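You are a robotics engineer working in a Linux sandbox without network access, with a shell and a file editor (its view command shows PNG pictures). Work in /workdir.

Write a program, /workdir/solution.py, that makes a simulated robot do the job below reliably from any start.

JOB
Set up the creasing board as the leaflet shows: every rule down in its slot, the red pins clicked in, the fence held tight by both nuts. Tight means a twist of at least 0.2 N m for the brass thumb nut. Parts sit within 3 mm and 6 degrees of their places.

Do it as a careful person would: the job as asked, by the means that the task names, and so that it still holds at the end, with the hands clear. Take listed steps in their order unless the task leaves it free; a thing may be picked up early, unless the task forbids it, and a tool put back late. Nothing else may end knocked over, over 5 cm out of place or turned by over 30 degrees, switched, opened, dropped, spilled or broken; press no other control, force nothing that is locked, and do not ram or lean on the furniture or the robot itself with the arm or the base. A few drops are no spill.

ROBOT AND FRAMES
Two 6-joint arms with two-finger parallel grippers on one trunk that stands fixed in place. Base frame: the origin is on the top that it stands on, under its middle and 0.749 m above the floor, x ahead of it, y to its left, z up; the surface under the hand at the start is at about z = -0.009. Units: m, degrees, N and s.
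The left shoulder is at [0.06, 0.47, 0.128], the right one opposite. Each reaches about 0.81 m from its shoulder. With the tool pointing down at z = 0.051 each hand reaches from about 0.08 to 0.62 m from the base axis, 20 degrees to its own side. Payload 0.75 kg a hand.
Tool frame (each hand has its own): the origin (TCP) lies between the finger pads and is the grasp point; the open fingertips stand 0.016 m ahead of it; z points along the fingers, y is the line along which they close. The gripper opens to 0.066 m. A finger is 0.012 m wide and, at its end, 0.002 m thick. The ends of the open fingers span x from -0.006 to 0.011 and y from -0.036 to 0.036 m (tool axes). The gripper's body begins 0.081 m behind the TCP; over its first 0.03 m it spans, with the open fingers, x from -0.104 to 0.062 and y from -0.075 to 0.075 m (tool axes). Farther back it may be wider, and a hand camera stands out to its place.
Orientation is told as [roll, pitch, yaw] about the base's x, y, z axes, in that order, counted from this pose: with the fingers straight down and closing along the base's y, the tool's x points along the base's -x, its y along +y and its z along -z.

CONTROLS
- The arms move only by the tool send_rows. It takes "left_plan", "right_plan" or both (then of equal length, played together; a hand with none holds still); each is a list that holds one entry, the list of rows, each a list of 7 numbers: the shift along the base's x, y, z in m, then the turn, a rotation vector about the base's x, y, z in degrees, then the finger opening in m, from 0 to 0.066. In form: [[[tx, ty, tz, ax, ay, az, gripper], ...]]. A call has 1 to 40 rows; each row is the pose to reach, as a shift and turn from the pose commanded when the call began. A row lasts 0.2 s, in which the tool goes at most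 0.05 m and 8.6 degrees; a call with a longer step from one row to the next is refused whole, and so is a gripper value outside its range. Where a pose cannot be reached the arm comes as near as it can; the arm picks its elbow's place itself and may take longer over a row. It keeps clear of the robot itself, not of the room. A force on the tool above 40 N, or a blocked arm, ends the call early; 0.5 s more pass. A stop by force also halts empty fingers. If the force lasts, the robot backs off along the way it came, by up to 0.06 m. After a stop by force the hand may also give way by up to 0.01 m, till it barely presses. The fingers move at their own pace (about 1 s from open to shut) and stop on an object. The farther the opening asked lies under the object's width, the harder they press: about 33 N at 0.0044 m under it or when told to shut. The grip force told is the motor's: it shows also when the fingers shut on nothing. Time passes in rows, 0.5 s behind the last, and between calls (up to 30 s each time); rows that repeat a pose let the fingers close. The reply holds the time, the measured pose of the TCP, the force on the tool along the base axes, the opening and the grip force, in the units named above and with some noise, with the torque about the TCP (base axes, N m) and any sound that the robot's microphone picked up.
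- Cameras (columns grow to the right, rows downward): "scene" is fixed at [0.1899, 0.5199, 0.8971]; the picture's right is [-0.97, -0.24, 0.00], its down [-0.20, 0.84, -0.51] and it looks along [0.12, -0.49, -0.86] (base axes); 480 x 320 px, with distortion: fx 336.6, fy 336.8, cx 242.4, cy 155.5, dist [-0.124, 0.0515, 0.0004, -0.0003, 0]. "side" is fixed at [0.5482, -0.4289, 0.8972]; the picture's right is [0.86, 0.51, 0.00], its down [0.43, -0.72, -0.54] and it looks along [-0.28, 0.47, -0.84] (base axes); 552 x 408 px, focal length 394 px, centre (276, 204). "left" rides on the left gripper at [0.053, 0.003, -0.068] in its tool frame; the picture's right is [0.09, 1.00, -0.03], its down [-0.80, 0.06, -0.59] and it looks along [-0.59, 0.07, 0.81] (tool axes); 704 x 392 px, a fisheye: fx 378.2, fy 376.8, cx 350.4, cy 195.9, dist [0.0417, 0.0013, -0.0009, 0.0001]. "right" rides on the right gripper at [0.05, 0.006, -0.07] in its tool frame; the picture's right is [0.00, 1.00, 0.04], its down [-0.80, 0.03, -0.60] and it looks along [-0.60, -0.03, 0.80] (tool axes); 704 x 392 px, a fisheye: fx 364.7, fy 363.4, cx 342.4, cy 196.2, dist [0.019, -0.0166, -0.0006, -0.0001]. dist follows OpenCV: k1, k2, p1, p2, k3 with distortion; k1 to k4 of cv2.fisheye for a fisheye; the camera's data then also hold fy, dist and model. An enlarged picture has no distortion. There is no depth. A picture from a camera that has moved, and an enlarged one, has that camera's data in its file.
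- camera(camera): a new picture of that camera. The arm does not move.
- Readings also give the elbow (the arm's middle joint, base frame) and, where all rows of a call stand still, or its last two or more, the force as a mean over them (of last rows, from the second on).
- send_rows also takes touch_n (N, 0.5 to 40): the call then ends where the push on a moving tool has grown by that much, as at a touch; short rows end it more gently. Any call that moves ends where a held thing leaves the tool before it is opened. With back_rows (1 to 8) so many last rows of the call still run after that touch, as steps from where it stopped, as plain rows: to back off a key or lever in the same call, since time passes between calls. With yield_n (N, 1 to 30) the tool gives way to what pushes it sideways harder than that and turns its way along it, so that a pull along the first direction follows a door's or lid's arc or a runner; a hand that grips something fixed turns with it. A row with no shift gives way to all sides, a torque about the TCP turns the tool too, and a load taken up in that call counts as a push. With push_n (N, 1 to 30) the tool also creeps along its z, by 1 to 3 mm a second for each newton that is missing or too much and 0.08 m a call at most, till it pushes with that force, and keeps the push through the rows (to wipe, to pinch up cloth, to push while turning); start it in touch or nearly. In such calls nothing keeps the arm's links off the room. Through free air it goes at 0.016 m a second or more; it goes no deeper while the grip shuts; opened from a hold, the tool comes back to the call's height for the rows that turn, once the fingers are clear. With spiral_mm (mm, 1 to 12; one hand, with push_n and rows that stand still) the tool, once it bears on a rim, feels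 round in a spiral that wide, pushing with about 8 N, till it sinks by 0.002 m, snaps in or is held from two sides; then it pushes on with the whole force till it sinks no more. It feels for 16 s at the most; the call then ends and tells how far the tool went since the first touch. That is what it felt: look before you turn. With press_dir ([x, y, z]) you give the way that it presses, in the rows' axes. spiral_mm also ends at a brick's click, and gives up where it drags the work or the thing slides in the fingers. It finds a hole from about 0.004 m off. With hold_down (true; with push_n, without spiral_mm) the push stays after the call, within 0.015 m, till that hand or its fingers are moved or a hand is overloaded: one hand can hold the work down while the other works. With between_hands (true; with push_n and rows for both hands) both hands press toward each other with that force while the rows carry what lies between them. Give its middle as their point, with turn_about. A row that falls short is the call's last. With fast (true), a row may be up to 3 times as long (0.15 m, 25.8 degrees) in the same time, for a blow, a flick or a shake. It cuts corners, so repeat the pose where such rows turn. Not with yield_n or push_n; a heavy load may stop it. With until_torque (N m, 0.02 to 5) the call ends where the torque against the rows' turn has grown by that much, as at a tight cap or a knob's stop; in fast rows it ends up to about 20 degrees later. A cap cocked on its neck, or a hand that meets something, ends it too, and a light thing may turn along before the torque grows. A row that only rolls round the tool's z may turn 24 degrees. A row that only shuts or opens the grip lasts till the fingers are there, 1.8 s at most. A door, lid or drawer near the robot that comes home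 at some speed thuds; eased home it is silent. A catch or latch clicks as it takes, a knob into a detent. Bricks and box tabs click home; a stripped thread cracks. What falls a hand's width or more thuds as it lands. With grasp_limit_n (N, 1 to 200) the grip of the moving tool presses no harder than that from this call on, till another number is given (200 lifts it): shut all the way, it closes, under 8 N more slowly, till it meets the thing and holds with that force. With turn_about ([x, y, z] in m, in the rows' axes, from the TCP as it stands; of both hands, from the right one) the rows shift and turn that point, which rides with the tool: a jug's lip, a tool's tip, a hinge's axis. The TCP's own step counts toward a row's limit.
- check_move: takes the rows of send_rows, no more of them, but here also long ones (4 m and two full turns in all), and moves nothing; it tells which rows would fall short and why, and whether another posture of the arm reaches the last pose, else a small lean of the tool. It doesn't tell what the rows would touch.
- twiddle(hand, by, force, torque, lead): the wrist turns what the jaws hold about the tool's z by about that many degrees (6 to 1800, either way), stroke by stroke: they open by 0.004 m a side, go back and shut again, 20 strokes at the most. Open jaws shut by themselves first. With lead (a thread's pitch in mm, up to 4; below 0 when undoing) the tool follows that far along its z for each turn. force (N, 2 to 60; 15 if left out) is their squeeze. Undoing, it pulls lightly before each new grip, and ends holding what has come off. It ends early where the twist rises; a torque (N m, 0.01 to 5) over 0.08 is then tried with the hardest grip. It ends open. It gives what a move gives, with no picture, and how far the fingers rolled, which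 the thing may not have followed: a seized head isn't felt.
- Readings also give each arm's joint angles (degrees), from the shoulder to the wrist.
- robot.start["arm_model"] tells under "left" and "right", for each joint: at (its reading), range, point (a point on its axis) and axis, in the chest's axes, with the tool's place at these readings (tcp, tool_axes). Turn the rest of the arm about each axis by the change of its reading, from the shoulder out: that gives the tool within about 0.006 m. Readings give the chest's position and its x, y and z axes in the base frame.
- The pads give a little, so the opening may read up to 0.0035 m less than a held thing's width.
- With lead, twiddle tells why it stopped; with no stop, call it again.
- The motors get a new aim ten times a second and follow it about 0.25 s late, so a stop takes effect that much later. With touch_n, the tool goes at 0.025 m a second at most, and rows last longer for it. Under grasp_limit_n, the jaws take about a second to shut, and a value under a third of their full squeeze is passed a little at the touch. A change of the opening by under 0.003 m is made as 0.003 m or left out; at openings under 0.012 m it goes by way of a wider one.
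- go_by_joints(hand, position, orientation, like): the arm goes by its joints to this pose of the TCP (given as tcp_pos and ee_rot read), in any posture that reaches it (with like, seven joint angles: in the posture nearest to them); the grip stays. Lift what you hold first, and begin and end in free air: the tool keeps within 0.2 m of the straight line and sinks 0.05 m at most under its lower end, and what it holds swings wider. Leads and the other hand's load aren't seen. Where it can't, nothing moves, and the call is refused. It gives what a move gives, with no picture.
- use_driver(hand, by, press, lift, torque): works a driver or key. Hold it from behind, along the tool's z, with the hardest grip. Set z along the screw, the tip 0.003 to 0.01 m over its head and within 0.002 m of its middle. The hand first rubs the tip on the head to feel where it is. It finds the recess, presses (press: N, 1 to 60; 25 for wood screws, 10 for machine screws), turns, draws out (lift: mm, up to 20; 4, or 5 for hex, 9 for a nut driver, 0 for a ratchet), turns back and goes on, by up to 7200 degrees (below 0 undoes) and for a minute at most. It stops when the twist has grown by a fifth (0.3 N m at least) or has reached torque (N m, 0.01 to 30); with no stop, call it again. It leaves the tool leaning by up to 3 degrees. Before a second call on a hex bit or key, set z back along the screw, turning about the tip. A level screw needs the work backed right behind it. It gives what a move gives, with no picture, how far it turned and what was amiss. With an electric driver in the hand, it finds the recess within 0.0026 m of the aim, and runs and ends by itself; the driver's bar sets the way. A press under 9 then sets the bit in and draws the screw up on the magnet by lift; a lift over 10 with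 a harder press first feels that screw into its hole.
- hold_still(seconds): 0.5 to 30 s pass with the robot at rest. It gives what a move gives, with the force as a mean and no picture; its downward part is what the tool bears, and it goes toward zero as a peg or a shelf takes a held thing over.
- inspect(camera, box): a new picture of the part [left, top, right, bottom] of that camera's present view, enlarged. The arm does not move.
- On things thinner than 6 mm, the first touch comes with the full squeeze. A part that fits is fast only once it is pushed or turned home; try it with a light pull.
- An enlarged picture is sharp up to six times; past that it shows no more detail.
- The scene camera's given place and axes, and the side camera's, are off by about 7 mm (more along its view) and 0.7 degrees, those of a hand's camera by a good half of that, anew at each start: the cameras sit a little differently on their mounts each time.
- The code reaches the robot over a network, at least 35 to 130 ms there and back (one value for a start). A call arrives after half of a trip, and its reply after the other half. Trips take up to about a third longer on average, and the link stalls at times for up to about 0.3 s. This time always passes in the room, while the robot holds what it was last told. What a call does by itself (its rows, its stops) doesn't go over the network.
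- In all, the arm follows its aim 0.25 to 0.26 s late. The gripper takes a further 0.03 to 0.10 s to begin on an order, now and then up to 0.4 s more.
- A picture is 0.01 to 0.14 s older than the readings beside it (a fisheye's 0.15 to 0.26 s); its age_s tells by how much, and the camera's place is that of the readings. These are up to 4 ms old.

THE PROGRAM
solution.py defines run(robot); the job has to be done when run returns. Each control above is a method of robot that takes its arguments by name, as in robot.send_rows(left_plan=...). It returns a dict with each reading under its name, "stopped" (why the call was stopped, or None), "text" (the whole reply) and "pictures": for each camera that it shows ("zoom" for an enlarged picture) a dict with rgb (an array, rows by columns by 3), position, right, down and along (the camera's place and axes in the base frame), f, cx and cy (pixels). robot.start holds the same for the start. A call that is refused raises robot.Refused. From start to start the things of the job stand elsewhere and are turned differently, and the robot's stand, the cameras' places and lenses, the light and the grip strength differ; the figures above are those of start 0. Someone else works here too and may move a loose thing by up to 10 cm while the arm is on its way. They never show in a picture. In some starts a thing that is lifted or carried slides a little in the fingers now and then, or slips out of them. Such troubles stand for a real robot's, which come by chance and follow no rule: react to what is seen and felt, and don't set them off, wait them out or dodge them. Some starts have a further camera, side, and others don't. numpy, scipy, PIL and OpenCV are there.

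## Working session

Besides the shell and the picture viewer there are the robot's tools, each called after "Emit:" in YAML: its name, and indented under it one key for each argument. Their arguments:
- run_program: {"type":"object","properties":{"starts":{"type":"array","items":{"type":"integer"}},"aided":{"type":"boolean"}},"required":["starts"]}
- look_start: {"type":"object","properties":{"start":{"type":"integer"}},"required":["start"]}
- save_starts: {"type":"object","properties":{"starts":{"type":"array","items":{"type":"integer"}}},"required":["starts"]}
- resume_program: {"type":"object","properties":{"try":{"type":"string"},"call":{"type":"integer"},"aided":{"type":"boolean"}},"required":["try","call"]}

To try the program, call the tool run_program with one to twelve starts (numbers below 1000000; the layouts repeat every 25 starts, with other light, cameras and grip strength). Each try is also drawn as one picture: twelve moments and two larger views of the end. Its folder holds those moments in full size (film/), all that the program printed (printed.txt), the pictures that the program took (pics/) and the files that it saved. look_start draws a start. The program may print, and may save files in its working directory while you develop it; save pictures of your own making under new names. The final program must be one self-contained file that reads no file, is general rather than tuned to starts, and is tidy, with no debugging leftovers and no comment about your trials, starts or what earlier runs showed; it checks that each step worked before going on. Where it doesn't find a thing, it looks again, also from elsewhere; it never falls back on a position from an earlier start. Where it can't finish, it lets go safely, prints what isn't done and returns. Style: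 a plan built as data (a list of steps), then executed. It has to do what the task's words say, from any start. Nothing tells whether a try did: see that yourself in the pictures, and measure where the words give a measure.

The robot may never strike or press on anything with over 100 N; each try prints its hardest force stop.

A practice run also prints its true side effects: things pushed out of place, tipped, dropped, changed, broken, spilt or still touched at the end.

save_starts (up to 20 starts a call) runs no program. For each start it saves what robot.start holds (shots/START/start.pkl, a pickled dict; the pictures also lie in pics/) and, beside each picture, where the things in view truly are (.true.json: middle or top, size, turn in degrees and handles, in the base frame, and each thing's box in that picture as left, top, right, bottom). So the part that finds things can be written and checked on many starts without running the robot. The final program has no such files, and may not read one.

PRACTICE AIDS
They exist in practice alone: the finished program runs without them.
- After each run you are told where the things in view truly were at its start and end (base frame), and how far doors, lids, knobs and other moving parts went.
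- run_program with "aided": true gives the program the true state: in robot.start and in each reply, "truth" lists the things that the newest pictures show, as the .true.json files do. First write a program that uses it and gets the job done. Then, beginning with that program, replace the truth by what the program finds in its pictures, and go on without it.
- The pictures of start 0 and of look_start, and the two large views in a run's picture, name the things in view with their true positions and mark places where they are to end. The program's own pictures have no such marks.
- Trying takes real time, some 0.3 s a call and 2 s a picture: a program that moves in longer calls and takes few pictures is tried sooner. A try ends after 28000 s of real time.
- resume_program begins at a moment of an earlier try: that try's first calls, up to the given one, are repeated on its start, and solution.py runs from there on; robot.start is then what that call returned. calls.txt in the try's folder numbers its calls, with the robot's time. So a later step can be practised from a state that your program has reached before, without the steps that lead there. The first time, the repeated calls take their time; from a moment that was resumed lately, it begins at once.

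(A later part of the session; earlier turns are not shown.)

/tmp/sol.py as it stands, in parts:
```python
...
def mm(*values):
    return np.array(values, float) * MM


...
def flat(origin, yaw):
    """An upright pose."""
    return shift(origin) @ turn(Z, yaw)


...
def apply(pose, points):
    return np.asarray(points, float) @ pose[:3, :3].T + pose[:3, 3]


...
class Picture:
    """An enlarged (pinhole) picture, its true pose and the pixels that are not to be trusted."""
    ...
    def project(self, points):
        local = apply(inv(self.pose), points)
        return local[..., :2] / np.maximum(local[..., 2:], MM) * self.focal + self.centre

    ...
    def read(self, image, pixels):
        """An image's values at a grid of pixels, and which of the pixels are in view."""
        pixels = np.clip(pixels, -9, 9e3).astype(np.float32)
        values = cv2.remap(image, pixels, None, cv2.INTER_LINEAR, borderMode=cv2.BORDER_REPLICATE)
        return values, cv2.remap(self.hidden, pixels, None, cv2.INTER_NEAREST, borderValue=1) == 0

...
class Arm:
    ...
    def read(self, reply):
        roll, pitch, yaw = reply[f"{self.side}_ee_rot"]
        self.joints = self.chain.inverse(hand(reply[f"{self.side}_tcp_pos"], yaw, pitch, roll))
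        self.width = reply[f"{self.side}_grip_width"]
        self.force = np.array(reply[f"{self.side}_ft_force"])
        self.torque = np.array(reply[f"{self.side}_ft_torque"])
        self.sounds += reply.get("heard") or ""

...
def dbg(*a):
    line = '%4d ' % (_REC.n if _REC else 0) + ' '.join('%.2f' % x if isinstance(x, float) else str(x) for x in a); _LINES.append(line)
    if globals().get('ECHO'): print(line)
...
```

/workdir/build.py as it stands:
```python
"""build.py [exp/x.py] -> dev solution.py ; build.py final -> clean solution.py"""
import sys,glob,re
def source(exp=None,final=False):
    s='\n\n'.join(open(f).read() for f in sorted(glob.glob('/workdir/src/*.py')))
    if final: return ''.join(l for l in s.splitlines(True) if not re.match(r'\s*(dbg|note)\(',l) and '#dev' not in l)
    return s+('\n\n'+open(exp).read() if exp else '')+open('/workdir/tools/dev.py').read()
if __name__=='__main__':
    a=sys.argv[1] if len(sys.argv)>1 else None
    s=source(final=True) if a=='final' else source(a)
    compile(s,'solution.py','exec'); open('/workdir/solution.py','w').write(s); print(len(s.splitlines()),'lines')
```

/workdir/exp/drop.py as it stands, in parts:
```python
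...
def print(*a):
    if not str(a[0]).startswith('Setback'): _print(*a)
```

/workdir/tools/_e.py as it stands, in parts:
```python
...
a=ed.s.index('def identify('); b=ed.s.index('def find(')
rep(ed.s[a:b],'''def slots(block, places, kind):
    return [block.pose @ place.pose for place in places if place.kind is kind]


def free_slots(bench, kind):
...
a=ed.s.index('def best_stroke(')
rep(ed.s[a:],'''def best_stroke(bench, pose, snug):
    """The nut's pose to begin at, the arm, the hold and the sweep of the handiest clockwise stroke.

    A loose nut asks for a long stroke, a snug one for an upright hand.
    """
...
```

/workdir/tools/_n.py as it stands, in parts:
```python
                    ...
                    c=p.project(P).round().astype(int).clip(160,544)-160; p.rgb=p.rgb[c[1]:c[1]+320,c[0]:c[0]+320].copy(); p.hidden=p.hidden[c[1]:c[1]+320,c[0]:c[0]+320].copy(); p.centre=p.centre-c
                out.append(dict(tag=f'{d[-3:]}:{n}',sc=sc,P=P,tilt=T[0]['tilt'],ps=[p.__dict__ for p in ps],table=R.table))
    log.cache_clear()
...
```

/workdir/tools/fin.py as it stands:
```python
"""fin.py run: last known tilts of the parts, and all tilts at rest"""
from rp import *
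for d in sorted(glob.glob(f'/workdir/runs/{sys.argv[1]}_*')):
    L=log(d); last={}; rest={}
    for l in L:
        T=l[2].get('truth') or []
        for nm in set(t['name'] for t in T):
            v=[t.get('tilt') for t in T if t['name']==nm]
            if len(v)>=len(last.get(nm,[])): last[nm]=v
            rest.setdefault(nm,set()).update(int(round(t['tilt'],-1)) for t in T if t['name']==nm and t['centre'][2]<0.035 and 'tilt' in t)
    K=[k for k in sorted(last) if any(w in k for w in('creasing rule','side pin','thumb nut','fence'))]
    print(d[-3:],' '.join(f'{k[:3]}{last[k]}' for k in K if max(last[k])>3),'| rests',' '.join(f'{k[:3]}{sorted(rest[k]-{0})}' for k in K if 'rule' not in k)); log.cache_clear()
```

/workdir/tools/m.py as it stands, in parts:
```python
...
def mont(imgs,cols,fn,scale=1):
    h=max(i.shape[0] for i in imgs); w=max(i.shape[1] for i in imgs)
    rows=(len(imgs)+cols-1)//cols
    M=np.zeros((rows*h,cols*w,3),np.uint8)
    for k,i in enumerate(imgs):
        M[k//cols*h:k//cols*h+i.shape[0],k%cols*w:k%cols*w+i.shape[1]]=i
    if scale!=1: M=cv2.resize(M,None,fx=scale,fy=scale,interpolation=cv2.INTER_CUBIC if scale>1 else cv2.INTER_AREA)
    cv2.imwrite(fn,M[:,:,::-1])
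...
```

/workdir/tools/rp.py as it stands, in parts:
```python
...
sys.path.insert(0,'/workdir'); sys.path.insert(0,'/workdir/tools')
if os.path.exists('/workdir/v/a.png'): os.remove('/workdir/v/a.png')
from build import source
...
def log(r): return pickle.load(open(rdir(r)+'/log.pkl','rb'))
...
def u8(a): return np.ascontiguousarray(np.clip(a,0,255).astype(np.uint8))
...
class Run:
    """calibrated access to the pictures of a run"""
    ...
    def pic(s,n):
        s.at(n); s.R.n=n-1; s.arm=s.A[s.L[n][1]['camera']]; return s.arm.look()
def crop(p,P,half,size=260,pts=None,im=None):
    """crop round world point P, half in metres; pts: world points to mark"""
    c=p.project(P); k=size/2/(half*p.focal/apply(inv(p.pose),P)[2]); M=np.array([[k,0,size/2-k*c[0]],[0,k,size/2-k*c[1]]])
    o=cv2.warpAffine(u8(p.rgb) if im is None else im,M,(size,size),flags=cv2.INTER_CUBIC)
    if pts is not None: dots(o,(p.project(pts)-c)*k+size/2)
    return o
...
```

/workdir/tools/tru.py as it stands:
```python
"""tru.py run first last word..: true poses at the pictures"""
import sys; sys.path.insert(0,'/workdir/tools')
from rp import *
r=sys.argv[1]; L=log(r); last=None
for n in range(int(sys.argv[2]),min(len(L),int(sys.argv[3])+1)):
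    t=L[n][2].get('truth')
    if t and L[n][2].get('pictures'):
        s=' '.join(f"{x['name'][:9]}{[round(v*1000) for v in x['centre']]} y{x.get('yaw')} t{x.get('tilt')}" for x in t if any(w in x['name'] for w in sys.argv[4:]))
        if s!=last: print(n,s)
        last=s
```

Emit:
run_program:
  starts: [400,401,402,403,404,405,406,407,408,409,410,411]
  aided: true

```text
start 400: the program ran to its end; ended at 3256 s after 2700 calls; force stops 0; side effects: none; picture: runs/046_start400/film.png
truly, at the start (base frame, m): creasing board middle [0.354, -0.014, 0.014], turned -94.0 degrees; long creasing rule middle [0.372, 0.283, 0.01], turned 87.0 degrees; long creasing rule middle [0.338, 0.285, 0.01], turned 87.0 degrees; medium creasing rule middle [0.306, 0.316, 0.01], turned 87.0 degrees; medium creasing rule middle [0.268, 0.259, 0.01], turned 87.0 degrees; short creasing rule middle [0.3, 0.227, 0.01], turned 87.0 degrees; short creasing rule middle [0.273, 0.348, 0.01], turned 87.0 degrees; short creasing rule middle [0.238, 0.33, 0.01], turned 87.0 degrees; short creasing rule middle [0.234, 0.251, 0.01], turned 87.0 degrees; blue fence bar middle [0.282, -0.182, 0.0], turned -12.0 degrees; red side pin middle [0.314, -0.332, -0.002], turned 112.0 degrees; brass thumb nut middle [0.245, -0.269, -0.002], turned 118.0 degrees; red side pin middle [0.443, -0.234, -0.002], turned 112.0 degrees; brass thumb nut middle [0.353, -0.331, -0.002], turned -168.0 degrees; slotted rule holder middle [0.303, 0.287, -0.001], turned -93.0 degrees; pin holder middle [0.373, -0.258, 0.0], turned -93.0 degrees
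truly, at the end (base frame, m): creasing board middle [0.353, -0.013, 0.014], turned -93.0 degrees; long creasing rule middle [0.283, -0.009, 0.009], turned 87.0 degrees; long creasing rule middle [0.382, -0.015, 0.009], turned -93.0 degrees; medium creasing rule middle [0.328, -0.087, 0.009], turned -3.0 degrees; medium creasing rule middle [0.337, 0.063, 0.009], turned 177.0 degrees; short creasing rule middle [0.263, 0.067, 0.009], turned 177.0 degrees; short creasing rule middle [0.255, -0.083, 0.009], turned -3.0 degrees; short creasing rule middle [0.402, -0.091, 0.009], turned 176.0 degrees; short creasing rule middle [0.411, 0.059, 0.009], turned 177.0 degrees; blue fence bar middle [0.455, -0.019, 0.018], turned -93.0 degrees; brass thumb nut middle [0.451, -0.079, 0.034], turned 118.0 degrees; red side pin middle [0.299, 0.105, 0.014], turned -125.0 degrees; brass thumb nut middle [0.458, 0.041, 0.034], turned 173.0 degrees; pink layer cake middle [0.294, -0.469, 0.014], turned 87.0 degrees; green coconut cake middle [0.23, -0.464, 0.016], turned 87.0 degrees; brown cocoa cake middle [0.357, -0.471, 0.016], turned 87.0 degrees
Setback: the medium rule does not go into its place
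Setback: the left arm: stopped in row 5 (left hand): the held thing left the tool; the commanded pose is now the measured one
Setback: the right arm: stopped in row 2 (left hand): the held thing left the tool; the commanded pose is now the measured one
Setback: the medium rule was hemmed in
Setback: the medium rule does not go into its place
Setback: the short rule does not go into its place
The creasing board is set up.

start 401: the program ran to its end; ended at 2283 s after 1805 calls; force stops 0; side effects: none; picture: runs/046_start401/film.png
truly, at the start (base frame, m): creasing board middle [0.341, 0.054, 0.015], turned -90.0 degrees; long creasing rule middle [0.362, 0.308, 0.012], turned 87.0 degrees; long creasing rule middle [0.328, 0.31, 0.012], turned 87.0 degrees; medium creasing rule middle [0.295, 0.342, 0.012], turned 87.0 degrees; medium creasing rule middle [0.258, 0.284, 0.012], turned 87.0 degrees; short creasing rule middle [0.291, 0.252, 0.012], turned 87.0 degrees; short creasing rule middle [0.263, 0.374, 0.012], turned 87.0 degrees; short creasing rule middle [0.228, 0.355, 0.012], turned 87.0 degrees; short creasing rule middle [0.224, 0.276, 0.012], turned 87.0 degrees; blue fence bar middle [0.318, -0.156, 0.002], turned 1.0 degrees; red side pin middle [0.39, -0.286, 0.0], turned -39.0 degrees; brass thumb nut middle [0.171, -0.265, 0.0], turned -36.0 degrees; red side pin middle [0.486, -0.218, 0.0], turned 154.0 degrees; brass thumb nut middle [0.275, -0.357, 0.0], turned 28.0 degrees; pin holder middle [0.391, -0.229, 0.002], turned -89.0 degrees; slotted rule holder middle [0.293, 0.312, 0.001], turned -93.0 degrees
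truly, at the end (base frame, m): creasing board middle [0.34, 0.054, 0.015], turned -90.0 degrees; long creasing rule middle [0.271, 0.054, 0.011], turned 90.0 degrees; long creasing rule middle [0.371, 0.054, 0.011], turned 90.0 degrees; medium creasing rule middle [0.321, -0.022, 0.011], turned 0.0 degrees; medium creasing rule middle [0.321, 0.129, 0.011], turned 180.0 degrees; short creasing rule middle [0.246, 0.129, 0.011], turned 180.0 degrees; short creasing rule middle [0.246, -0.021, 0.011], turned 180.0 degrees; short creasing rule middle [0.394, -0.021, 0.011], turned 180.0 degrees; short creasing rule middle [0.395, 0.128, 0.011], turned 180.0 degrees; blue fence bar middle [0.442, 0.053, 0.02], turned -91.0 degrees; red side pin middle [0.281, 0.169, 0.016], turned -120.0 degrees; brass thumb nut middle [0.442, -0.007, 0.036], turned -64.0 degrees; red side pin middle [0.361, 0.169, 0.016], turned -162.0 degrees; brass thumb nut middle [0.443, 0.113, 0.036], turned 30.0 degrees; green coconut cake middle [0.265, -0.446, 0.017], turned 91.0 degrees; pink layer cake middle [0.329, -0.445, 0.016], turned 91.0 degrees
The creasing board is set up.

start 402: the program ran to its end; ended at 2556 s after 1803 calls; force stops 0; side effects: none; picture: runs/046_start402/film.png
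truly, at the start (base frame, m): 
truly, at the end (base frame, m): creasing board middle [0.368, 0.035, 0.019], turned 99.0 degrees; long creasing rule middle [0.338, 0.029, 0.014], turned 99.0 degrees; long creasing rule middle [0.437, 0.046, 0.014], turned -81.0 degrees; medium creasing rule middle [0.376, 0.112, 0.014], turned -171.0 degrees; medium creasing rule middle [0.399, -0.036, 0.014], turned 9.0 degrees; short creasing rule middle [0.303, 0.1, 0.014], turned -171.0 degrees; short creasing rule middle [0.449, 0.124, 0.014], turned 9.0 degrees; short creasing rule middle [0.473, -0.024, 0.014], turned -171.0 degrees; short creasing rule middle [0.327, -0.048, 0.014], turned 9.0 degrees; blue fence bar middle [0.267, 0.018, 0.023], turned 99.0 degrees; red side pin middle [0.367, -0.082, 0.019], turned -171.0 degrees; brass thumb nut middle [0.277, -0.041, 0.039], turned 70.0 degrees; red side pin middle [0.446, -0.069, 0.019], turned -115.0 degrees; brass thumb nut middle [0.258, 0.078, 0.039], turned 66.0 degrees; green coconut cake middle [0.302, -0.444, 0.021], turned 94.0 degrees; pink layer cake middle [0.365, -0.44, 0.019], turned 94.0 degrees
Setback: the left arm: stopped in row 1 (left hand): the held thing left the tool; the commanded pose is now the measured one
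Setback: the left arm: stopped in row 4 (left hand): the held thing left the tool; the commanded pose is now the measured one
Setback: the thumb nut is no longer where it was
The creasing board is set up.

start 403: the program ran to its end; ended at 1821 s after 1340 calls; force stops 0; side effects: none; picture: runs/046_start403/film.png
truly, at the start (base frame, m): creasing board middle [0.224, 0.033, 0.021], turned -176.0 degrees; long creasing rule middle [0.348, 0.299, 0.017], turned 83.0 degrees; long creasing rule middle [0.314, 0.303, 0.017], turned 83.0 degrees; medium creasing rule middle [0.284, 0.337, 0.017], turned 83.0 degrees; medium creasing rule middle [0.243, 0.282, 0.017], turned 83.0 degrees; short creasing rule middle [0.273, 0.248, 0.017], turned -96.0 degrees; short creasing rule middle [0.254, 0.371, 0.017], turned 83.0 degrees; short creasing rule middle [0.218, 0.355, 0.017], turned 83.0 degrees; short creasing rule middle [0.208, 0.276, 0.017], turned 83.0 degrees; blue fence bar middle [0.231, -0.134, 0.007], turned -176.0 degrees; red side pin middle [0.278, -0.19, 0.005], turned -18.0 degrees; brass thumb nut middle [0.005, -0.165, 0.005], turned -7.0 degrees; red side pin middle [0.387, -0.163, 0.005], turned 133.0 degrees; brass thumb nut middle [0.116, -0.18, 0.005], turned 167.0 degrees; creasing board leaflet middle [0.537, 0.048, 0.131], turned -93.0 degrees; pin holder middle [0.324, -0.241, 0.007], turned -51.0 degrees
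truly, at the end (base frame, m): creasing board middle [0.224, 0.033, 0.021], turned -176.0 degrees; long creasing rule middle [0.218, 0.102, 0.016], turned -176.0 degrees; long creasing rule middle [0.226, 0.002, 0.016], turned -176.0 degrees; medium creasing rule middle [0.147, 0.046, 0.016], turned 94.0 degrees; medium creasing rule middle [0.297, 0.058, 0.016], turned 94.0 degrees; short creasing rule middle [0.291, 0.132, 0.016], turned -85.0 degrees; short creasing rule middle [0.303, -0.016, 0.016], turned 95.0 degrees; short creasing rule middle [0.153, -0.027, 0.016], turned 94.0 degrees; short creasing rule middle [0.141, 0.12, 0.016], turned 94.0 degrees; blue fence bar middle [0.231, -0.07, 0.025], turned -176.0 degrees; red side pin middle [0.334, 0.101, 0.021], turned -144.0 degrees; brass thumb nut middle [0.291, -0.065, 0.041], turned -115.0 degrees; red side pin middle [0.34, 0.021, 0.021], turned -150.0 degrees; brass thumb nut middle [0.172, -0.074, 0.041], turned 125.0 degrees; pink layer cake middle [0.282, -0.429, 0.021], turned 89.0 degrees; green coconut cake middle [0.218, -0.427, 0.023], turned 89.0 degrees
The creasing board is set up.

start 404: the program ran to its end; ended at 1908 s after 1312 calls; force stops 0; side effects: none; picture: runs/046_start404/film.png
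truly, at the start (base frame, m): creasing board middle [0.283, 0.135, 0.016], turned 1.0 degrees; long creasing rule middle [0.446, 0.426, 0.013], turned 103.0 degrees; long creasing rule middle [0.413, 0.419, 0.013], turned 103.0 degrees; medium creasing rule middle [0.373, 0.44, 0.013], turned 103.0 degrees; medium creasing rule middle [0.353, 0.374, 0.013], turned 103.0 degrees; short creasing rule middle [0.393, 0.352, 0.013], turned 103.0 degrees; short creasing rule middle [0.333, 0.461, 0.013], turned 103.0 degrees; short creasing rule middle [0.304, 0.434, 0.013], turned 103.0 degrees; short creasing rule middle [0.322, 0.356, 0.013], turned 103.0 degrees; blue fence bar middle [0.283, -0.224, 0.003], turned -12.0 degrees; red side pin middle [0.289, -0.156, 0.001], turned -113.0 degrees; brass thumb nut middle [0.151, -0.058, 0.001], turned 53.0 degrees; red side pin middle [0.429, -0.086, 0.001], turned 51.0 degrees; brass thumb nut middle [0.207, -0.095, 0.001], turned -87.0 degrees; pin holder middle [0.397, -0.166, 0.003], turned -111.0 degrees; slotted rule holder middle [0.379, 0.411, 0.002], turned -77.0 degrees
truly, at the end (base frame, m): creasing board middle [0.283, 0.135, 0.016], turned 0.0 degrees; long creasing rule middle [0.282, 0.165, 0.012], turned -180.0 degrees; long creasing rule middle [0.283, 0.064, 0.012], turned -180.0 degrees; medium creasing rule middle [0.358, 0.115, 0.012], turned 90.0 degrees; medium creasing rule middle [0.208, 0.114, 0.012], turned 90.0 degrees; short creasing rule middle [0.358, 0.189, 0.012], turned 91.0 degrees; short creasing rule middle [0.359, 0.041, 0.012], turned 90.0 degrees; short creasing rule middle [0.209, 0.041, 0.012], turned 90.0 degrees; short creasing rule middle [0.208, 0.188, 0.012],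 turned 91.0 degrees; blue fence bar middle [0.281, 0.237, 0.021], turned -180.0 degrees; red side pin middle [0.168, 0.154, 0.017], turned -164.0 degrees; brass thumb nut middle [0.222, 0.236, 0.037], turned 32.0 degrees; red side pin middle [0.168, 0.074, 0.017], turned -165.0 degrees; brass thumb nut middle [0.342, 0.237, 0.037], turned -61.0 degrees; green coconut cake middle [0.238, -0.402, 0.018], turned 89.0 degrees; pink layer cake middle [0.305, -0.4, 0.017], turned 89.0 degrees
The creasing board is set up.

start 405: the program ran to its end; ended at 1959 s after 1382 calls; force stops 0; side effects: none; picture: runs/046_start405/film.png
truly, at the start (base frame, m): creasing board middle [0.305, -0.014, 0.017], turned 156.0 degrees; long creasing rule middle [0.489, 0.298, 0.013], turned 62.0 degrees; long creasing rule middle [0.459, 0.314, 0.013], turned 62.0 degrees; medium creasing rule middle [0.444, 0.357, 0.013], turned 62.0 degrees; medium creasing rule middle [0.385, 0.32, 0.013], turned 62.0 degrees; short creasing rule middle [0.401, 0.278, 0.013], turned -119.0 degrees; short creasing rule middle [0.428, 0.399, 0.013], turned 62.0 degrees; short creasing rule middle [0.389, 0.398, 0.013], turned 62.0 degrees; short creasing rule middle [0.351, 0.327, 0.013], turned 62.0 degrees; blue fence bar middle [0.604, -0.267, 0.003], turned -24.0 degrees; red side pin middle [0.28, -0.307, 0.001], turned -88.0 degrees; brass thumb nut middle [0.105, -0.206, 0.001], turned 128.0 degrees; red side pin middle [0.38, -0.259, 0.017], turned 75.0 degrees; brass thumb nut middle [0.222, -0.236, 0.001], turned -164.0 degrees; slotted rule holder middle [0.429, 0.331, 0.002], turned -118.0 degrees; pin holder middle [0.355, -0.263, 0.003], turned -80.0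 degrees
truly, at the end (base frame, m): creasing board middle [0.305, -0.014, 0.017], turned 156.0 degrees; long creasing rule middle [0.334, 0.05, 0.012], turned -24.0 degrees; long creasing rule middle [0.293, -0.042, 0.012], turned 156.0 degrees; medium creasing rule middle [0.244, 0.035, 0.012], turned -114.0 degrees; medium creasing rule middle [0.382, -0.026, 0.012], turned 66.0 degrees; short creasing rule middle [0.274, 0.103, 0.012], turned -114.0 degrees; short creasing rule middle [0.412, 0.042, 0.012], turned -114.0 degrees; short creasing rule middle [0.214, -0.033, 0.012], turned -114.0 degrees; short creasing rule middle [0.352, -0.093, 0.012], turned -114.0 degrees; blue fence bar middle [0.263, -0.107, 0.021], turned 156.0 degrees; red side pin middle [0.434, -0.005, 0.017], turned -142.0 degrees; brass thumb nut middle [0.209, -0.083, 0.037], turned 126.0 degrees; red side pin middle [0.402, -0.078, 0.017], turned -60.0 degrees; brass thumb nut middle [0.319, -0.131, 0.037], turned -172.0 degrees; pink layer cake middle [0.303, -0.445, 0.017], turned 110.0 degrees; green coconut cake middle [0.254, -0.48, 0.019], turned 84.0 degrees
Setback: the right arm: stopped in row 6 (right hand): the held thing left the tool; the commanded pose is now the measured one
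The creasing board is set up.

start 406: the program ran to its end; ended at 2254 s after 1800 calls; force stops 1, the hardest at 40 N; side effects: none; picture: runs/046_start406/film.png
truly, at the start (base frame, m): creasing board middle [0.368, 0.108, 0.022], turned -95.0 degrees; long creasing rule middle [0.479, 0.403, 0.019], turned 99.0 degrees; long creasing rule middle [0.445, 0.398, 0.019], turned 99.0 degrees; medium creasing rule middle [0.407, 0.423, 0.019], turned 99.0 degrees; medium creasing rule middle [0.383, 0.358, 0.019], turned 99.0 degrees; short creasing rule middle [0.421, 0.334, 0.019], turned 99.0 degrees; short creasing rule middle [0.369, 0.447, 0.019], turned 99.0 degrees; short creasing rule middle [0.338, 0.422, 0.019], turned 99.0 degrees; short creasing rule middle [0.351, 0.343, 0.019], turned 99.0 degrees; blue fence bar middle [0.344, -0.066, 0.009], turned -2.0 degrees; red side pin middle [0.355, -0.272, 0.007], turned -89.0 degrees; brass thumb nut middle [0.25, -0.128, 0.007], turned 114.0 degrees; red side pin middle [0.42, -0.121, 0.007], turned 91.0 degrees; brass thumb nut middle [0.143, -0.233, 0.007], turned 9.0 degrees; brown cocoa cake middle [0.397, -0.454, 0.024], turned 81.0 degrees; brown cocoa cake middle [0.375, -0.511, 0.024], turned 88.0 degrees
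truly, at the end (base frame, m): creasing board middle [0.368, 0.108, 0.022], turned -95.0 degrees; long creasing rule middle [0.398, 0.106, 0.018], turned 85.0 degrees; long creasing rule middle [0.298, 0.114, 0.018], turned 85.0 degrees; medium creasing rule middle [0.355, 0.184, 0.018], turned 175.0 degrees; medium creasing rule middle [0.341, 0.035, 0.018], turned 175.0 degrees; short creasing rule middle [0.429, 0.177, 0.018], turned 175.0 degrees; short creasing rule middle [0.415, 0.028, 0.018], turned -5.0 degrees; short creasing rule middle [0.267, 0.041, 0.018], turned 175.0 degrees; short creasing rule middle [0.281, 0.191, 0.018], turned 175.0 degrees; blue fence bar middle [0.47, 0.098, 0.027], turned -95.0 degrees; red side pin middle [0.318, 0.228, 0.023], turned -125.0 degrees; brass thumb nut middle [0.475, 0.158, 0.043], turned 173.0 degrees; red side pin middle [0.398, 0.221, 0.023], turned -125.0 degrees; brass thumb nut middle [0.464, 0.039, 0.043], turned 18.0 degrees; green coconut cake middle [0.267, -0.434, 0.024], turned 81.0 degrees; green coconut cake middle [0.279, -0.369, 0.024], turned 81.0 degrees
Setback: the left arm: stopped in row 3 (left hand): the force on the tool passed its limit at 40 N (the readings are from after the stop); the commanded pose is now the measured one
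The creasing board is set up.

start 407: the program ran to its end; ended at 1985 s after 1453 calls; force stops 0; side effects: none; picture: runs/046_start407/film.png
truly, at the start (base frame, m): creasing board middle [0.348, 0.114, 0.016], turned -86.0 degrees; long creasing rule middle [0.362, 0.398, 0.012], turned 87.0 degrees; long creasing rule middle [0.328, 0.4, 0.012], turned 87.0 degrees; medium creasing rule middle [0.296, 0.432, 0.012], turned 87.0 degrees; medium creasing rule middle [0.259, 0.374, 0.012], turned 87.0 degrees; short creasing rule middle [0.291, 0.342, 0.012], turned 87.0 degrees; short creasing rule middle [0.264, 0.464, 0.012], turned 87.0 degrees; short creasing rule middle [0.229, 0.446, 0.012], turned 87.0 degrees; short creasing rule middle [0.224, 0.366, 0.012], turned 87.0 degrees; blue fence bar middle [0.321, -0.097, 0.003], turned 16.0 degrees; red side pin middle [0.395, -0.259, 0.001], turned -97.0 degrees; brass thumb nut middle [0.217, -0.191, 0.001], turned -39.0 degrees; red side pin middle [0.492, -0.119, 0.001], turned -98.0 degrees; brass thumb nut middle [0.286, -0.156, 0.001], turned 11.0 degrees; pin holder middle [0.411, -0.177, 0.003], turned -74.0 degrees; slotted rule holder middle [0.294, 0.402, 0.002], turned -93.0 degrees
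truly, at the end (base frame, m): creasing board middle [0.348, 0.114, 0.016], turned -86.0 degrees; long creasing rule middle [0.278, 0.109, 0.011], turned 94.0 degrees; long creasing rule middle [0.378, 0.116, 0.011], turned 94.0 degrees; medium creasing rule middle [0.322, 0.187, 0.011], turned -176.0 degrees; medium creasing rule middle [0.334, 0.038, 0.011], turned -176.0 degrees; short creasing rule middle [0.396, 0.193, 0.011], turned -175.0 degrees; short creasing rule middle [0.248, 0.182, 0.011], turned -176.0 degrees; short creasing rule middle [0.259, 0.032, 0.011], turned -176.0 degrees; short creasing rule middle [0.408, 0.043, 0.011], turned -175.0 degrees; blue fence bar middle [0.45, 0.122, 0.021], turned -86.0 degrees; red side pin middle [0.279, 0.224, 0.017], turned -143.0 degrees; brass thumb nut middle [0.454, 0.062, 0.037], turned -26.0 degrees; red side pin middle [0.359, 0.23, 0.017], turned -145.0 degrees; brass thumb nut middle [0.445, 0.182, 0.036], turned -117.0 degrees; green coconut cake middle [0.301, -0.382, 0.018], turned 95.0 degrees; green coconut cake middle [0.306, -0.449, 0.018], turned 95.0 degrees
Setback: -2.0448464749999005 is not a number from 0 to 392
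The creasing board is set up.

start 408: the program ran to its end; ended at 1927 s after 1436 calls; force stops 0; side effects: none; picture: runs/046_start408/film.png
truly, at the start (base frame, m): creasing board middle [0.325, 0.144, 0.016], turned -85.0 degrees; long creasing rule middle [0.389, 0.408, 0.013], turned 92.0 degrees; long creasing rule middle [0.355, 0.407, 0.013], turned 92.0 degrees; medium creasing rule middle [0.32, 0.436, 0.013], turned 92.0 degrees; medium creasing rule middle [0.287, 0.374, 0.013], turned -88.0 degrees; short creasing rule middle [0.323, 0.346, 0.013], turned 92.0 degrees; short creasing rule middle [0.285, 0.464, 0.013], turned 92.0 degrees; short creasing rule middle [0.251, 0.443, 0.013], turned 92.0 degrees; short creasing rule middle [0.254, 0.363, 0.013], turned 92.0 degrees; blue fence bar middle [0.317, -0.035, 0.003], turned 7.0 degrees; red side pin middle [0.359, -0.243, 0.001], turned -140.0 degrees; brass thumb nut middle [0.24, -0.116, 0.001], turned 8.0 degrees; red side pin middle [0.395, -0.171, 0.001], turned 37.0 degrees; brass thumb nut middle [0.221, -0.162, 0.001], turned -179.0 degrees; brown cocoa cake middle [0.423, -0.472, 0.018], turned 96.0 degrees; pink layer cake middle [0.356, -0.475, 0.017], turned 96.0 degrees
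truly, at the end (base frame, m): creasing board middle [0.325, 0.144, 0.016], turned -85.0 degrees; long creasing rule middle [0.354, 0.146, 0.012], turned 95.0 degrees; long creasing rule middle [0.255, 0.138, 0.012], turned 95.0 degrees; medium creasing rule middle [0.299, 0.217, 0.012], turned -175.0 degrees; medium creasing rule middle [0.31, 0.067, 0.012], turned 5.0 degrees; short creasing rule middle [0.373, 0.222, 0.012], turned -175.0 degrees; short creasing rule middle [0.225, 0.211, 0.012], turned -175.0 degrees; short creasing rule middle [0.237, 0.061, 0.012], turned -175.0 degrees; short creasing rule middle [0.385, 0.073, 0.012], turned -175.0 degrees; blue fence bar middle [0.426, 0.151, 0.021], turned 95.0 degrees; red side pin middle [0.336, 0.26, 0.017], turned -134.0 degrees; brass thumb nut middle [0.431, 0.092, 0.037], turned 6.0 degrees; red side pin middle [0.256, 0.254, 0.017], turned -146.0 degrees; brass thumb nut middle [0.422, 0.212, 0.037], turned -57.0 degrees; green coconut cake middle [0.273, -0.428, 0.018], turned 99.0 degrees; green coconut cake middle [0.264, -0.361, 0.018], turned 99.0 degrees
Setback: the left arm: stopped in row 7 (left hand): the held thing left the tool; the commanded pose is now the measured one
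The creasing board is set up.

start 409: the program ran to its end; ended at 2220 s after 1655 calls; force stops 0; side effects: none; picture: runs/046_start409/film.png
truly, at the start (base frame, m): creasing board middle [0.271, 0.107, 0.02], turned -89.0 degrees; long creasing rule middle [0.366, 0.424, 0.016], turned 96.0 degrees; long creasing rule middle [0.332, 0.421, 0.016], turned 96.0 degrees; medium creasing rule middle [0.296, 0.447, 0.016], turned 96.0 degrees; medium creasing rule middle [0.268, 0.384, 0.016], turned 96.0 degrees; short creasing rule middle [0.304, 0.357, 0.016], turned -85.0 degrees; short creasing rule middle [0.259, 0.474, 0.016], turned 96.0 degrees; short creasing rule middle [0.226, 0.45, 0.016], turned -84.0 degrees; short creasing rule middle [0.235, 0.371, 0.016], turned 96.0 degrees; blue fence bar middle [0.314, -0.075, 0.007], turned 4.0 degrees; red side pin middle [0.331, -0.117, 0.005], turned -110.0 degrees; brass thumb nut middle [0.233, -0.156, 0.005], turned -139.0 degrees; red side pin middle [0.454, -0.109, 0.005], turned -51.0 degrees; brass thumb nut middle [0.309, -0.286, 0.005], turned 39.0 degrees; pin holder middle [0.317, -0.189, 0.007], turned -117.0 degrees; slotted rule holder middle [0.298, 0.417, 0.006], turned -84.0 degrees
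truly, at the end (base frame, m): creasing board middle [0.27, 0.105, 0.02], turned -89.0 degrees; long creasing rule middle [0.3, 0.106, 0.015], turned -89.0 degrees; long creasing rule middle [0.199, 0.105, 0.015], turned 91.0 degrees; medium creasing rule middle [0.249, 0.18, 0.015], turned -179.0 degrees; medium creasing rule middle [0.251, 0.03, 0.015], turned -179.0 degrees; short creasing rule middle [0.323, 0.181, 0.015], turned 1.0 degrees; short creasing rule middle [0.325, 0.031, 0.015], turned -179.0 degrees; short creasing rule middle [0.176, 0.029, 0.015], turned 1.0 degrees; short creasing rule middle [0.176, 0.179, 0.015], turned -179.0 degrees; blue fence bar middle [0.372, 0.107, 0.025], turned 91.0 degrees; red side pin middle [0.289, 0.221, 0.021], turned -134.0 degrees; brass thumb nut middle [0.372, 0.046, 0.041], turned 122.0 degrees; red side pin middle [0.209, 0.22, 0.021], turned -149.0 degrees; brass thumb nut middle [0.371, 0.166, 0.04], turned 91.0 degrees; green coconut cake middle [0.245, -0.407, 0.022], turned 88.0 degrees; pink layer cake middle [0.3, -0.445, 0.021], turned 91.0 degrees
Setback: the left arm: stopped in row 4 (left hand): the held thing left the tool; the commanded pose is now the measured one
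Setback: the long rule was hemmed in
The creasing board is set up.

start 410: the program ran to its end; ended at 2263 s after 1810 calls; force stops 0; side effects: none; picture: runs/046_start410/film.png
truly, at the start (base frame, m): creasing board middle [0.371, 0.054, 0.02], turned -92.0 degrees; long creasing rule middle [0.329, 0.307, 0.017], turned 76.0 degrees; long creasing rule middle [0.296, 0.316, 0.017], turned 76.0 degrees; medium creasing rule middle [0.27, 0.353, 0.017], turned 76.0 degrees; medium creasing rule middle [0.222, 0.303, 0.017], turned 76.0 degrees; short creasing rule middle [0.248, 0.266, 0.017], turned 76.0 degrees; short creasing rule middle [0.244, 0.39, 0.017], turned 76.0 degrees; short creasing rule middle [0.206, 0.379, 0.017], turned 76.0 degrees; short creasing rule middle [0.187, 0.301, 0.017], turned 76.0 degrees; blue fence bar middle [0.374, -0.166, 0.007], turned 179.0 degrees; red side pin middle [0.352, -0.271, 0.005], turned 69.0 degrees; brass thumb nut middle [0.217, -0.201, 0.005], turned -38.0 degrees; red side pin middle [0.483, -0.268, 0.005], turned -75.0 degrees; brass thumb nut middle [0.28, -0.247, 0.005], turned 141.0 degrees; pin holder middle [0.36, -0.229, 0.007], turned 85.0 degrees; slotted rule holder middle [0.262, 0.324, 0.006], turned -104.0 degrees
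truly, at the end (base frame, m): creasing board middle [0.367, 0.052, 0.02], turned -93.0 degrees; long creasing rule middle [0.297, 0.055, 0.016], turned 87.0 degrees; long creasing rule middle [0.397, 0.05, 0.016], turned 87.0 degrees; medium creasing rule middle [0.352, 0.128, 0.016], turned 177.0 degrees; medium creasing rule middle [0.344, -0.022, 0.016], turned -3.0 degrees; short creasing rule middle [0.278, 0.132, 0.016], turned 177.0 degrees; short creasing rule middle [0.269, -0.018, 0.016], turned 177.0 degrees; short creasing rule middle [0.418, -0.026, 0.016], turned -3.0 degrees; short creasing rule middle [0.425, 0.124, 0.016], turned 177.0 degrees; blue fence bar middle [0.469, 0.046, 0.025], turned 86.0 degrees; red side pin middle [0.394, 0.166, 0.021], turned -113.0 degrees; brass thumb nut middle [0.466, -0.014, 0.041], turned -73.0 degrees; red side pin middle [0.314, 0.17, 0.021], turned -143.0 degrees; brass thumb nut middle [0.473, 0.106, 0.041], turned 146.0 degrees; green coconut cake middle [0.252, -0.462, 0.022], turned 96.0 degrees; pink layer cake middle [0.316, -0.456, 0.021], turned 96.0 degrees
The creasing board is set up.

start 411: the program ran to its end; ended at 2165 s after 1513 calls; force stops 0; side effects: none; picture: runs/046_start411/film.png
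truly, at the start (base frame, m): creasing board middle [0.335, 0.093, 0.013], turned -88.0 degrees; long creasing rule middle [0.428, 0.369, 0.01], turned 92.0 degrees; long creasing rule middle [0.394, 0.368, 0.01], turned 92.0 degrees; medium creasing rule middle [0.359, 0.396, 0.01], turned 92.0 degrees; medium creasing rule middle [0.328, 0.335, 0.01], turned 92.0 degrees; short creasing rule middle [0.363, 0.306, 0.01], turned 92.0 degrees; short creasing rule middle [0.324, 0.425, 0.01], turned 92.0 degrees; short creasing rule middle [0.291, 0.404, 0.01], turned 92.0 degrees; short creasing rule middle [0.294, 0.324, 0.01], turned 92.0 degrees; blue fence bar middle [0.298, -0.094, 0.0], turned -179.0 degrees; red side pin middle [0.384, -0.15, -0.002], turned 166.0 degrees; brass thumb nut middle [0.274, -0.214, -0.002], turned 27.0 degrees; red side pin middle [0.486, -0.232, -0.002], turned 16.0 degrees; brass thumb nut middle [0.15, -0.204, -0.002], turned -132.0 degrees; slotted rule holder middle [0.36, 0.366, -0.001], turned -88.0 degrees; pin holder middle [0.401, -0.228, 0.0], turned -132.0 degrees
truly, at the end (base frame, m): creasing board middle [0.335, 0.093, 0.013], turned -88.0 degrees; long creasing rule middle [0.365, 0.094, 0.009], turned 92.0 degrees; long creasing rule middle [0.265, 0.091, 0.009], turned 92.0 degrees; medium creasing rule middle [0.314, 0.168, 0.009], turned -178.0 degrees; medium creasing rule middle [0.318, 0.018, 0.009], turned -178.0 degrees; short creasing rule middle [0.387, 0.17, 0.009], turned -178.0 degrees; short creasing rule middle [0.391, 0.02, 0.009], turned 2.0 degrees; short creasing rule middle [0.244, 0.016, 0.009], turned -178.0 degrees; short creasing rule middle [0.24, 0.166, 0.009], turned -178.0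 degrees; blue fence bar middle [0.438, 0.095, 0.018], turned 92.0 degrees; red side pin middle [0.352, 0.209, 0.014], turned -16.0 degrees; brass thumb nut middle [0.436, 0.156, 0.034], turned 87.0 degrees; red side pin middle [0.272, 0.207, 0.014], turned -152.0 degrees; brass thumb nut middle [0.439, 0.036, 0.034], turned -87.0 degrees; pink layer cake middle [0.285, -0.39, 0.014], turned 88.0 degrees; pink layer cake middle [0.284, -0.453, 0.014], turned 88.0 degrees
Setback: the red pin is no longer where it was
The creasing board is set up.
```

```bash
cd /workdir/tools && python3 fin.py 046; cd ..; for d in runs/046_*; do echo $d $(grep -c INSERT $d/dbg.txt) $(grep stiction $d/dbg.txt | cut -c14-) $(grep boss $d/dbg.txt | sed 's/.*\[//; s/\]//' | awk '{s=($1+$2)/2; if(s>m)m=s} END{print "boss",m}'); done; grep "INSERT\|TROUBLE\|STEP\|leg\|DRAG" runs/046_start400/dbg.txt | cut -c1-90 | awk '{printf "%s | ", $0} /STEP/{print ""}' | sed 's/INSERT//g; s/  */ /g'
```

```text
400  | rests blu[] bra[] red[10, 90]
401  | rests blu[] bra[] red[90]
402  | rests blu[] bra[] red[90]
403  | rests blu[] bra[] red[90]
404  | rests blu[] bra[] red[10, 90]
405  | rests blu[] bra[] red[90]
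406  | rests blu[] bra[] red[90]
407  | rests blu[] bra[] red[90]
408  | rests blu[] bra[180] red[90]
409 blu[180] | rests blu[90, 180] bra[] red[90]
410  | rests blu[] bra[] red[90]
411  | rests blu[] bra[] red[90]
runs/046_start400 54 left [0.1 0.73 0.38 0.24 0.24 0.22] right [0.2 0.77 0.33 0.12 0.33 0.32] boss 5.37
runs/046_start401 17 left [0.17 0.76 0.25 0.23 0.35 0.1 ] right [0.06 0.87 0.08 0.16 0.45 0.13] boss 4.62
runs/046_start402 24 left [0.13 0.94 0.08 0.24 0.46 0.28] right [ 0.13 1.02 -0.22 0.22 0.49 0.1 ] boss 6.685
runs/046_start403 14 left [0.16 0.82 0.18 0.17 0.37 0.37] right [0.06 0.72 0.46 0.22 0.25 0.18] boss 8.195
runs/046_start404 15 left [0.06 0.54 0.62 0.27 0.11 0.21] right [0.14 0.84 0.12 0.13 0.38 0.22] boss 4.315
runs/046_start405 16 left [0.23 0.74 0.34 0.1 0.19 0.24] right [0.22 0.58 0.42 0.12 0.32 0.13] boss 6.24
runs/046_start406 17 left [0.17 0.71 0.25 0.16 0.29 0.18] right [0.05 0.72 0.38 0.21 0.27 0.11] boss 5.055
runs/046_start407 16 left [0.16 0.66 0.4 0.16 0.12 0.26] right [0.1 0.77 0.29 0.09 0.33 0.1 ] boss 5.935
runs/046_start408 14 left [0.05 0.78 0.21 0.15 0.27 0.11] right [0.14 0.74 0.3 0.1 0.42 0.11] boss 59.27
runs/046_start409 22 left [0.11 0.72 0.48 0.2 0.17 0.14] right [-0.03 0.79 0.26 0.23 0.36 0.15] boss 6.105
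runs/046_start410 15 left [0.12 0.79 0.21 0.28 0.36 0.07] right [0.15 0.56 0.57 0.18 0.1 0.08] boss 5.55
runs/046_start411 17 left [0.16 0.77 0.4 0.08 0.26 0.07] right [0.09 0.74 0.32 0.11 0.34 0.28] boss 4.925
 74 STEP long rule | 
 80 leg 18.47 left 2 place | 108 long rule 0 0.21 | 118 STEP long rule | 
 124 leg 1.23 left 0 place | 153 long rule 0 0.06 | 163 STEP medium rule | 
 169 leg 53.95 left 6 place | 194 medium rule 0 10.81 | 210 medium rule 1 10.92 | 228 medium rule 2 10.70 | 241 medium rule 3 21.69 | 260 medium rule 4 17.15 | 275 medium rule 5 10.27 | 294 medium rule 6 10.36 | 314 medium rule 7 10.48 | 325 medium rule 8 16.33 | 343 medium rule 9 22.74 | 359 medium rule 10 17.23 | 368 medium rule 11 22.48 | 395 TROUBLE the medium rule does not go into its place | 407 leg 58.22 left 12 place | 427 TROUBLE the left arm: stopped in row 5 (left hand): the held thing left the tool; the | 439 leg 68.32 left 12 place | 478 TROUBLE the right arm: stopped in row 2 (left hand): the held thing left the tool; th | 495 leg 172.64 left 23 place | 495 DRAG [-24.52 4.88 0. ] 23.66 | 518 TROUBLE the medium rule was hemmed in | 530 leg 41.83 left 14 place | 588 medium rule 0 7.86 | 606 medium rule 1 7.49 | 623 medium rule 2 12.35 | 639 medium rule 3 11.98 | 654 medium rule 4 13.00 | 670 medium rule 5 12.39 | 682 medium rule 6 23.94 | 698 medium rule 7 12.41 | 711 medium rule 8 21.85 | 725 medium rule 9 18.55 | 736 medium rule 10 23.53 | 748 medium rule 11 23.36 | 768 TROUBLE the medium rule does not go into its place | 780 leg 43.91 left 10 place | 836 medium rule 0 -1.14 | 860 STEP medium rule | 
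 869 leg 1.49 left 0 place | 898 medium rule 0 -0.06 | 908 STEP short rule | 
 914 leg 33.26 left 0 [-75. -94. 0.] | 946 short rule 0 4.31 | 965 short rule 1 4.02 | 984 short rule 2 4.22 | 998 short rule 3 17.62 | 1012 short rule 4 18.47 | 1026 short rule 5 17.19 | 1042 short rule 6 17.38 | 1056 short rule 7 16.87 | 1070 short rule 8 17.51 | 1083 short rule 9 20.41 | 1096 short rule 10 20.25 | 1110 short rule 11 19.29 | 1133 TROUBLE the short rule does not go into its place | 1145 leg 57.19 left 12 place | 1205 short rule 0 -0.35 | 1238 STEP short rule | 
1247 leg 27.85 left 2 place | 1275 short rule 0 12.97 | 1296 short rule 1 1.81 | 1306 STEP short rule | 
1312 leg 1.30 left 0 place | 1341 short rule 0 0.22 | 1351 STEP short rule | 
1357 leg 1.63 left 0 place | 1389 short rule 0 1.60 | 1399 STEP red pin | 
1407 leg 35.82 right 9 place | 1456 red pin 0 3.80 | 1497 STEP red pin | 
1506 leg 31.15 right 12 place | 1556 red pin 0 6.23 | 1572 leg 112.10 left 20 [ 0. -98. 7.] | 1598 red pin 0 -0.05 | 1608 leg 30.87 right 9 place | 1659 red pin 0 3.10 | 1695 STEP fence | 
1706 leg 32.02 right 4 place | 1741 fence 0 -0.54 | 1753 STEP thumb nut | 
1759 leg 0.26 right 0 place | 1783 thumb nut 0 6.42 | 2050 STEP thumb nut | 
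2056 leg 42.04 right 0 [ 0. -20. 7.] | 2082 thumb nut 0 -0.34 | 2092 leg 17.95 left 1 place | 2125 thumb nut 0 8.63 | 2143 thumb nut 1 5.94 | 
```

```bash
cd /workdir/tools && cat fin.py; python3 tru.py 046_start409 0 2000 fence | awk 'NR<4 || $NF!=p; {p=$NF}' | head -20; grep -v "creep\|track" ../runs/046_start409/dbg.txt | awk '/STEP fence/{f=1} /STEP thumb/{f=0} f' | cut -c1-150; echo; grep -B1 -A3 "boss \[[1-9][0-9]" ../runs/046_start408/dbg.txt | cut -c1-150
```

```text
"""fin.py run: last known tilts of the parts, and all tilts at rest"""
from rp import *
for d in sorted(glob.glob(f'/workdir/runs/{sys.argv[1]}_*')):
    L=log(d); last={}; rest={}
    for l in L:
        T=l[2].get('truth') or []
        for nm in set(t['name'] for t in T):
            v=[t.get('tilt') for t in T if t['name']==nm]
            if len(v)>=len(last.get(nm,[])): last[nm]=v
            rest.setdefault(nm,set()).update(int(round(t['tilt'],-1)) for t in T if t['name']==nm and t['centre'][2]<0.035 and 'tilt' in t)
    K=[k for k in sorted(last) if any(w in k for w in('creasing rule','side pin','thumb nut','fence'))]
    print(d[-3:],' '.join(f'{k[:3]}{last[k]}' for k in K if max(last[k])>3),'| rests',' '.join(f'{k[:3]}{sorted(rest[k]-{0})}' for k in K if 'rule' not in k)); log.cache_clear()
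0 blue fenc[314, -75, 7] y4.0 t0
748 blue fenc[384, -72, 7] y4.0 t0
759 blue fenc[370, 180, 77] y92.0 t5
762 blue fenc[251, 144, 188] y119.0 t20
783 blue fenc[371, 175, 102] y91.0 t18
786 blue fenc[249, 149, 212] y120.0 t3
807 blue fenc[373, 165, 102] y91.0 t16
810 blue fenc[249, 144, 231] y120.0 t19
829 blue fenc[372, 165, 102] y92.0 t16
832 blue fenc[249, 143, 230] y120.0 t18
857 blue fenc[388, 168, 28] y82.0 t90
876 blue fenc[252, 4, 130] y-159.0 t128
895 blue fenc[371, 109, 78] y91.0 t179
898 blue fenc[259, 76, 211] y-110.0 t133
926 blue fenc[374, 111, 25] y91.0 t180
 733 STEP fence
 738 leads fence [(0.28, array([295.51, -80.27,  10.69]))]
 742 stereo fence [1.79 1.05 1.68 1.22] 0.86 [309.56 -80.29   7.31] tilt 0.96
 744 countersink 43.381737 1.1818669
 744 height fence inf
 744 leg 36.21 left 4 place
 748 hover 47 0.49 [ 0.68 -1.48 -0.04  0.    0.   -0.1 ]
 756 close 23.80 [-0.02  0.92  0.26 -0.22  0.12  0.07]
 759 load 23.80 31 0.40 [-1.93 -0.04  0.45  0.03 -2.13 -0.39]
 780 INSERT fence 0 8.77
 783 load 23.80 42 0.59 [-9.52 -0.13  2.48 -0.03 17.61  0.13]
 804 INSERT fence 1 8.42
 807 load 23.80 27 0.38 [ 1.23 -0.11  0.07  0.24  7.79  1.18]
 826 INSERT fence 2 8.33
 829 load 23.80 40 0.56 [-1.18  0.91 -2.02  0.77 23.52  1.82]
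 851 INSERT fence 3 3.96
 861 stereo fence [1.21 1.72 0.92 1.63] 0.93 [385.09 162.09  27.86] tilt 89.76
 861 height fence inf
 861 leg 102.92 left 60 place
 863 hover 43 0.83 [ 0.11 -0.05 -0.11  0.01 -0.    0.03]
 873 close 17.80 [ 0.69  1.02 -0.12  0.06  0.11 -0.22]
 876 load 17.80 47 0.98 [ 0.95  4.   -0.16  0.13 -0.45 -3.78]
 878 offered 79 0.90 [-1.44  0.36 -0.14 -0.28 -0.99 -0.07]
 889 close 23.50 [-0.46  0.12 -0.37 -0.06 -0.39 -0.09]
 895 load 23.50 61 0.76 [ 2.6  -0.01 -0.56  0.01  0.41 -0.25]
 920 INSERT fence 0 0.04
 933 stereo fence [1.7  0.99 1.6  1.11] 0.83 [370.3  104.72  25.42] tilt 0.08
 935 countersink 18.51263 3.4600625
 935 height fence -0.39

1111 stereo thumb nut [1.47 1.35 0.65] 0.56 [362.05  33.4   16.11] tilt 2.81
1111 boss [73.41 45.13]
1111 height thumb nut inf
1111 leg 63.47 left 15 place
1115 hover 85 0.77 [-0.05 -0.37  0.07  0.04  0.01 -0.1 ]
```

```bash
cd /workdir; cd tools && cat > _c.py <<'EOF'
"""countersink pictures with truth -> /tmp/holes.pkl"""
import rp,re
from rp import *
out=[]
for d in sorted(glob.glob('/workdir/runs/04[126]_*')):
    R=Run(d); lines=open(d+'/dbg.txt').read().splitlines()
    for i,l in enumerate(lines):
        if 'countersink' in l:
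            n=int(l.split()[0]); s=[x for x in lines[:i] if 'stereo fence' in x][-1]; ns=int(s.split()[0])
            P=mm(*map(float,s.split('[')[2].split(']')[0].split()))
            T=[t for k in (n,ns,ns-2) for t in R.L[k][2].get('truth') or [] if 'fence' in t['name']]
            if not T: continue
            p=R.pic(n); pose=flat(P,T[0]['yaw'])
            holes=apply(pose,[mm(-60,0,9),mm(60,0,9)]); hole=min(holes,key=lambda h:norm(p.project(h)-352))
            dd=p.__dict__; dd['rgb']=u8(dd['rgb'])
            out.append(dict(tag=f'{d[-3:]}:{n}',tilt=T[0]['tilt'],p=dd,hole=hole,pose=pose,old=[float(v) for v in l.split()[2:4]],on=abs(P[2]-R.table-0.027)<0.003))
    log.cache_clear()
pickle.dump(out,open('/tmp/holes.pkl','wb'))
print(len(out))
def mk(d): p=Picture.__new__(Picture); p.__dict__=d; return p
sel=[o for o in out if o['tilt']>120]; sel+=sorted([o for o in out if o['tilt']<60 and o['on']],key=lambda o:o['old'][0])[:20-len(sel)]
ims=[cv2.putText(crop(mk(o['p']),o['hole'],0.013,230),o['tag']+' %d %d/%d'%(o['tilt'],*o['old']),(3,13),0,0.5,(255,255,0),1) for o in sel]
mont(ims,5,'/workdir/v/a.png',1)
EOF
python3 _c.py
```

```text
47
```

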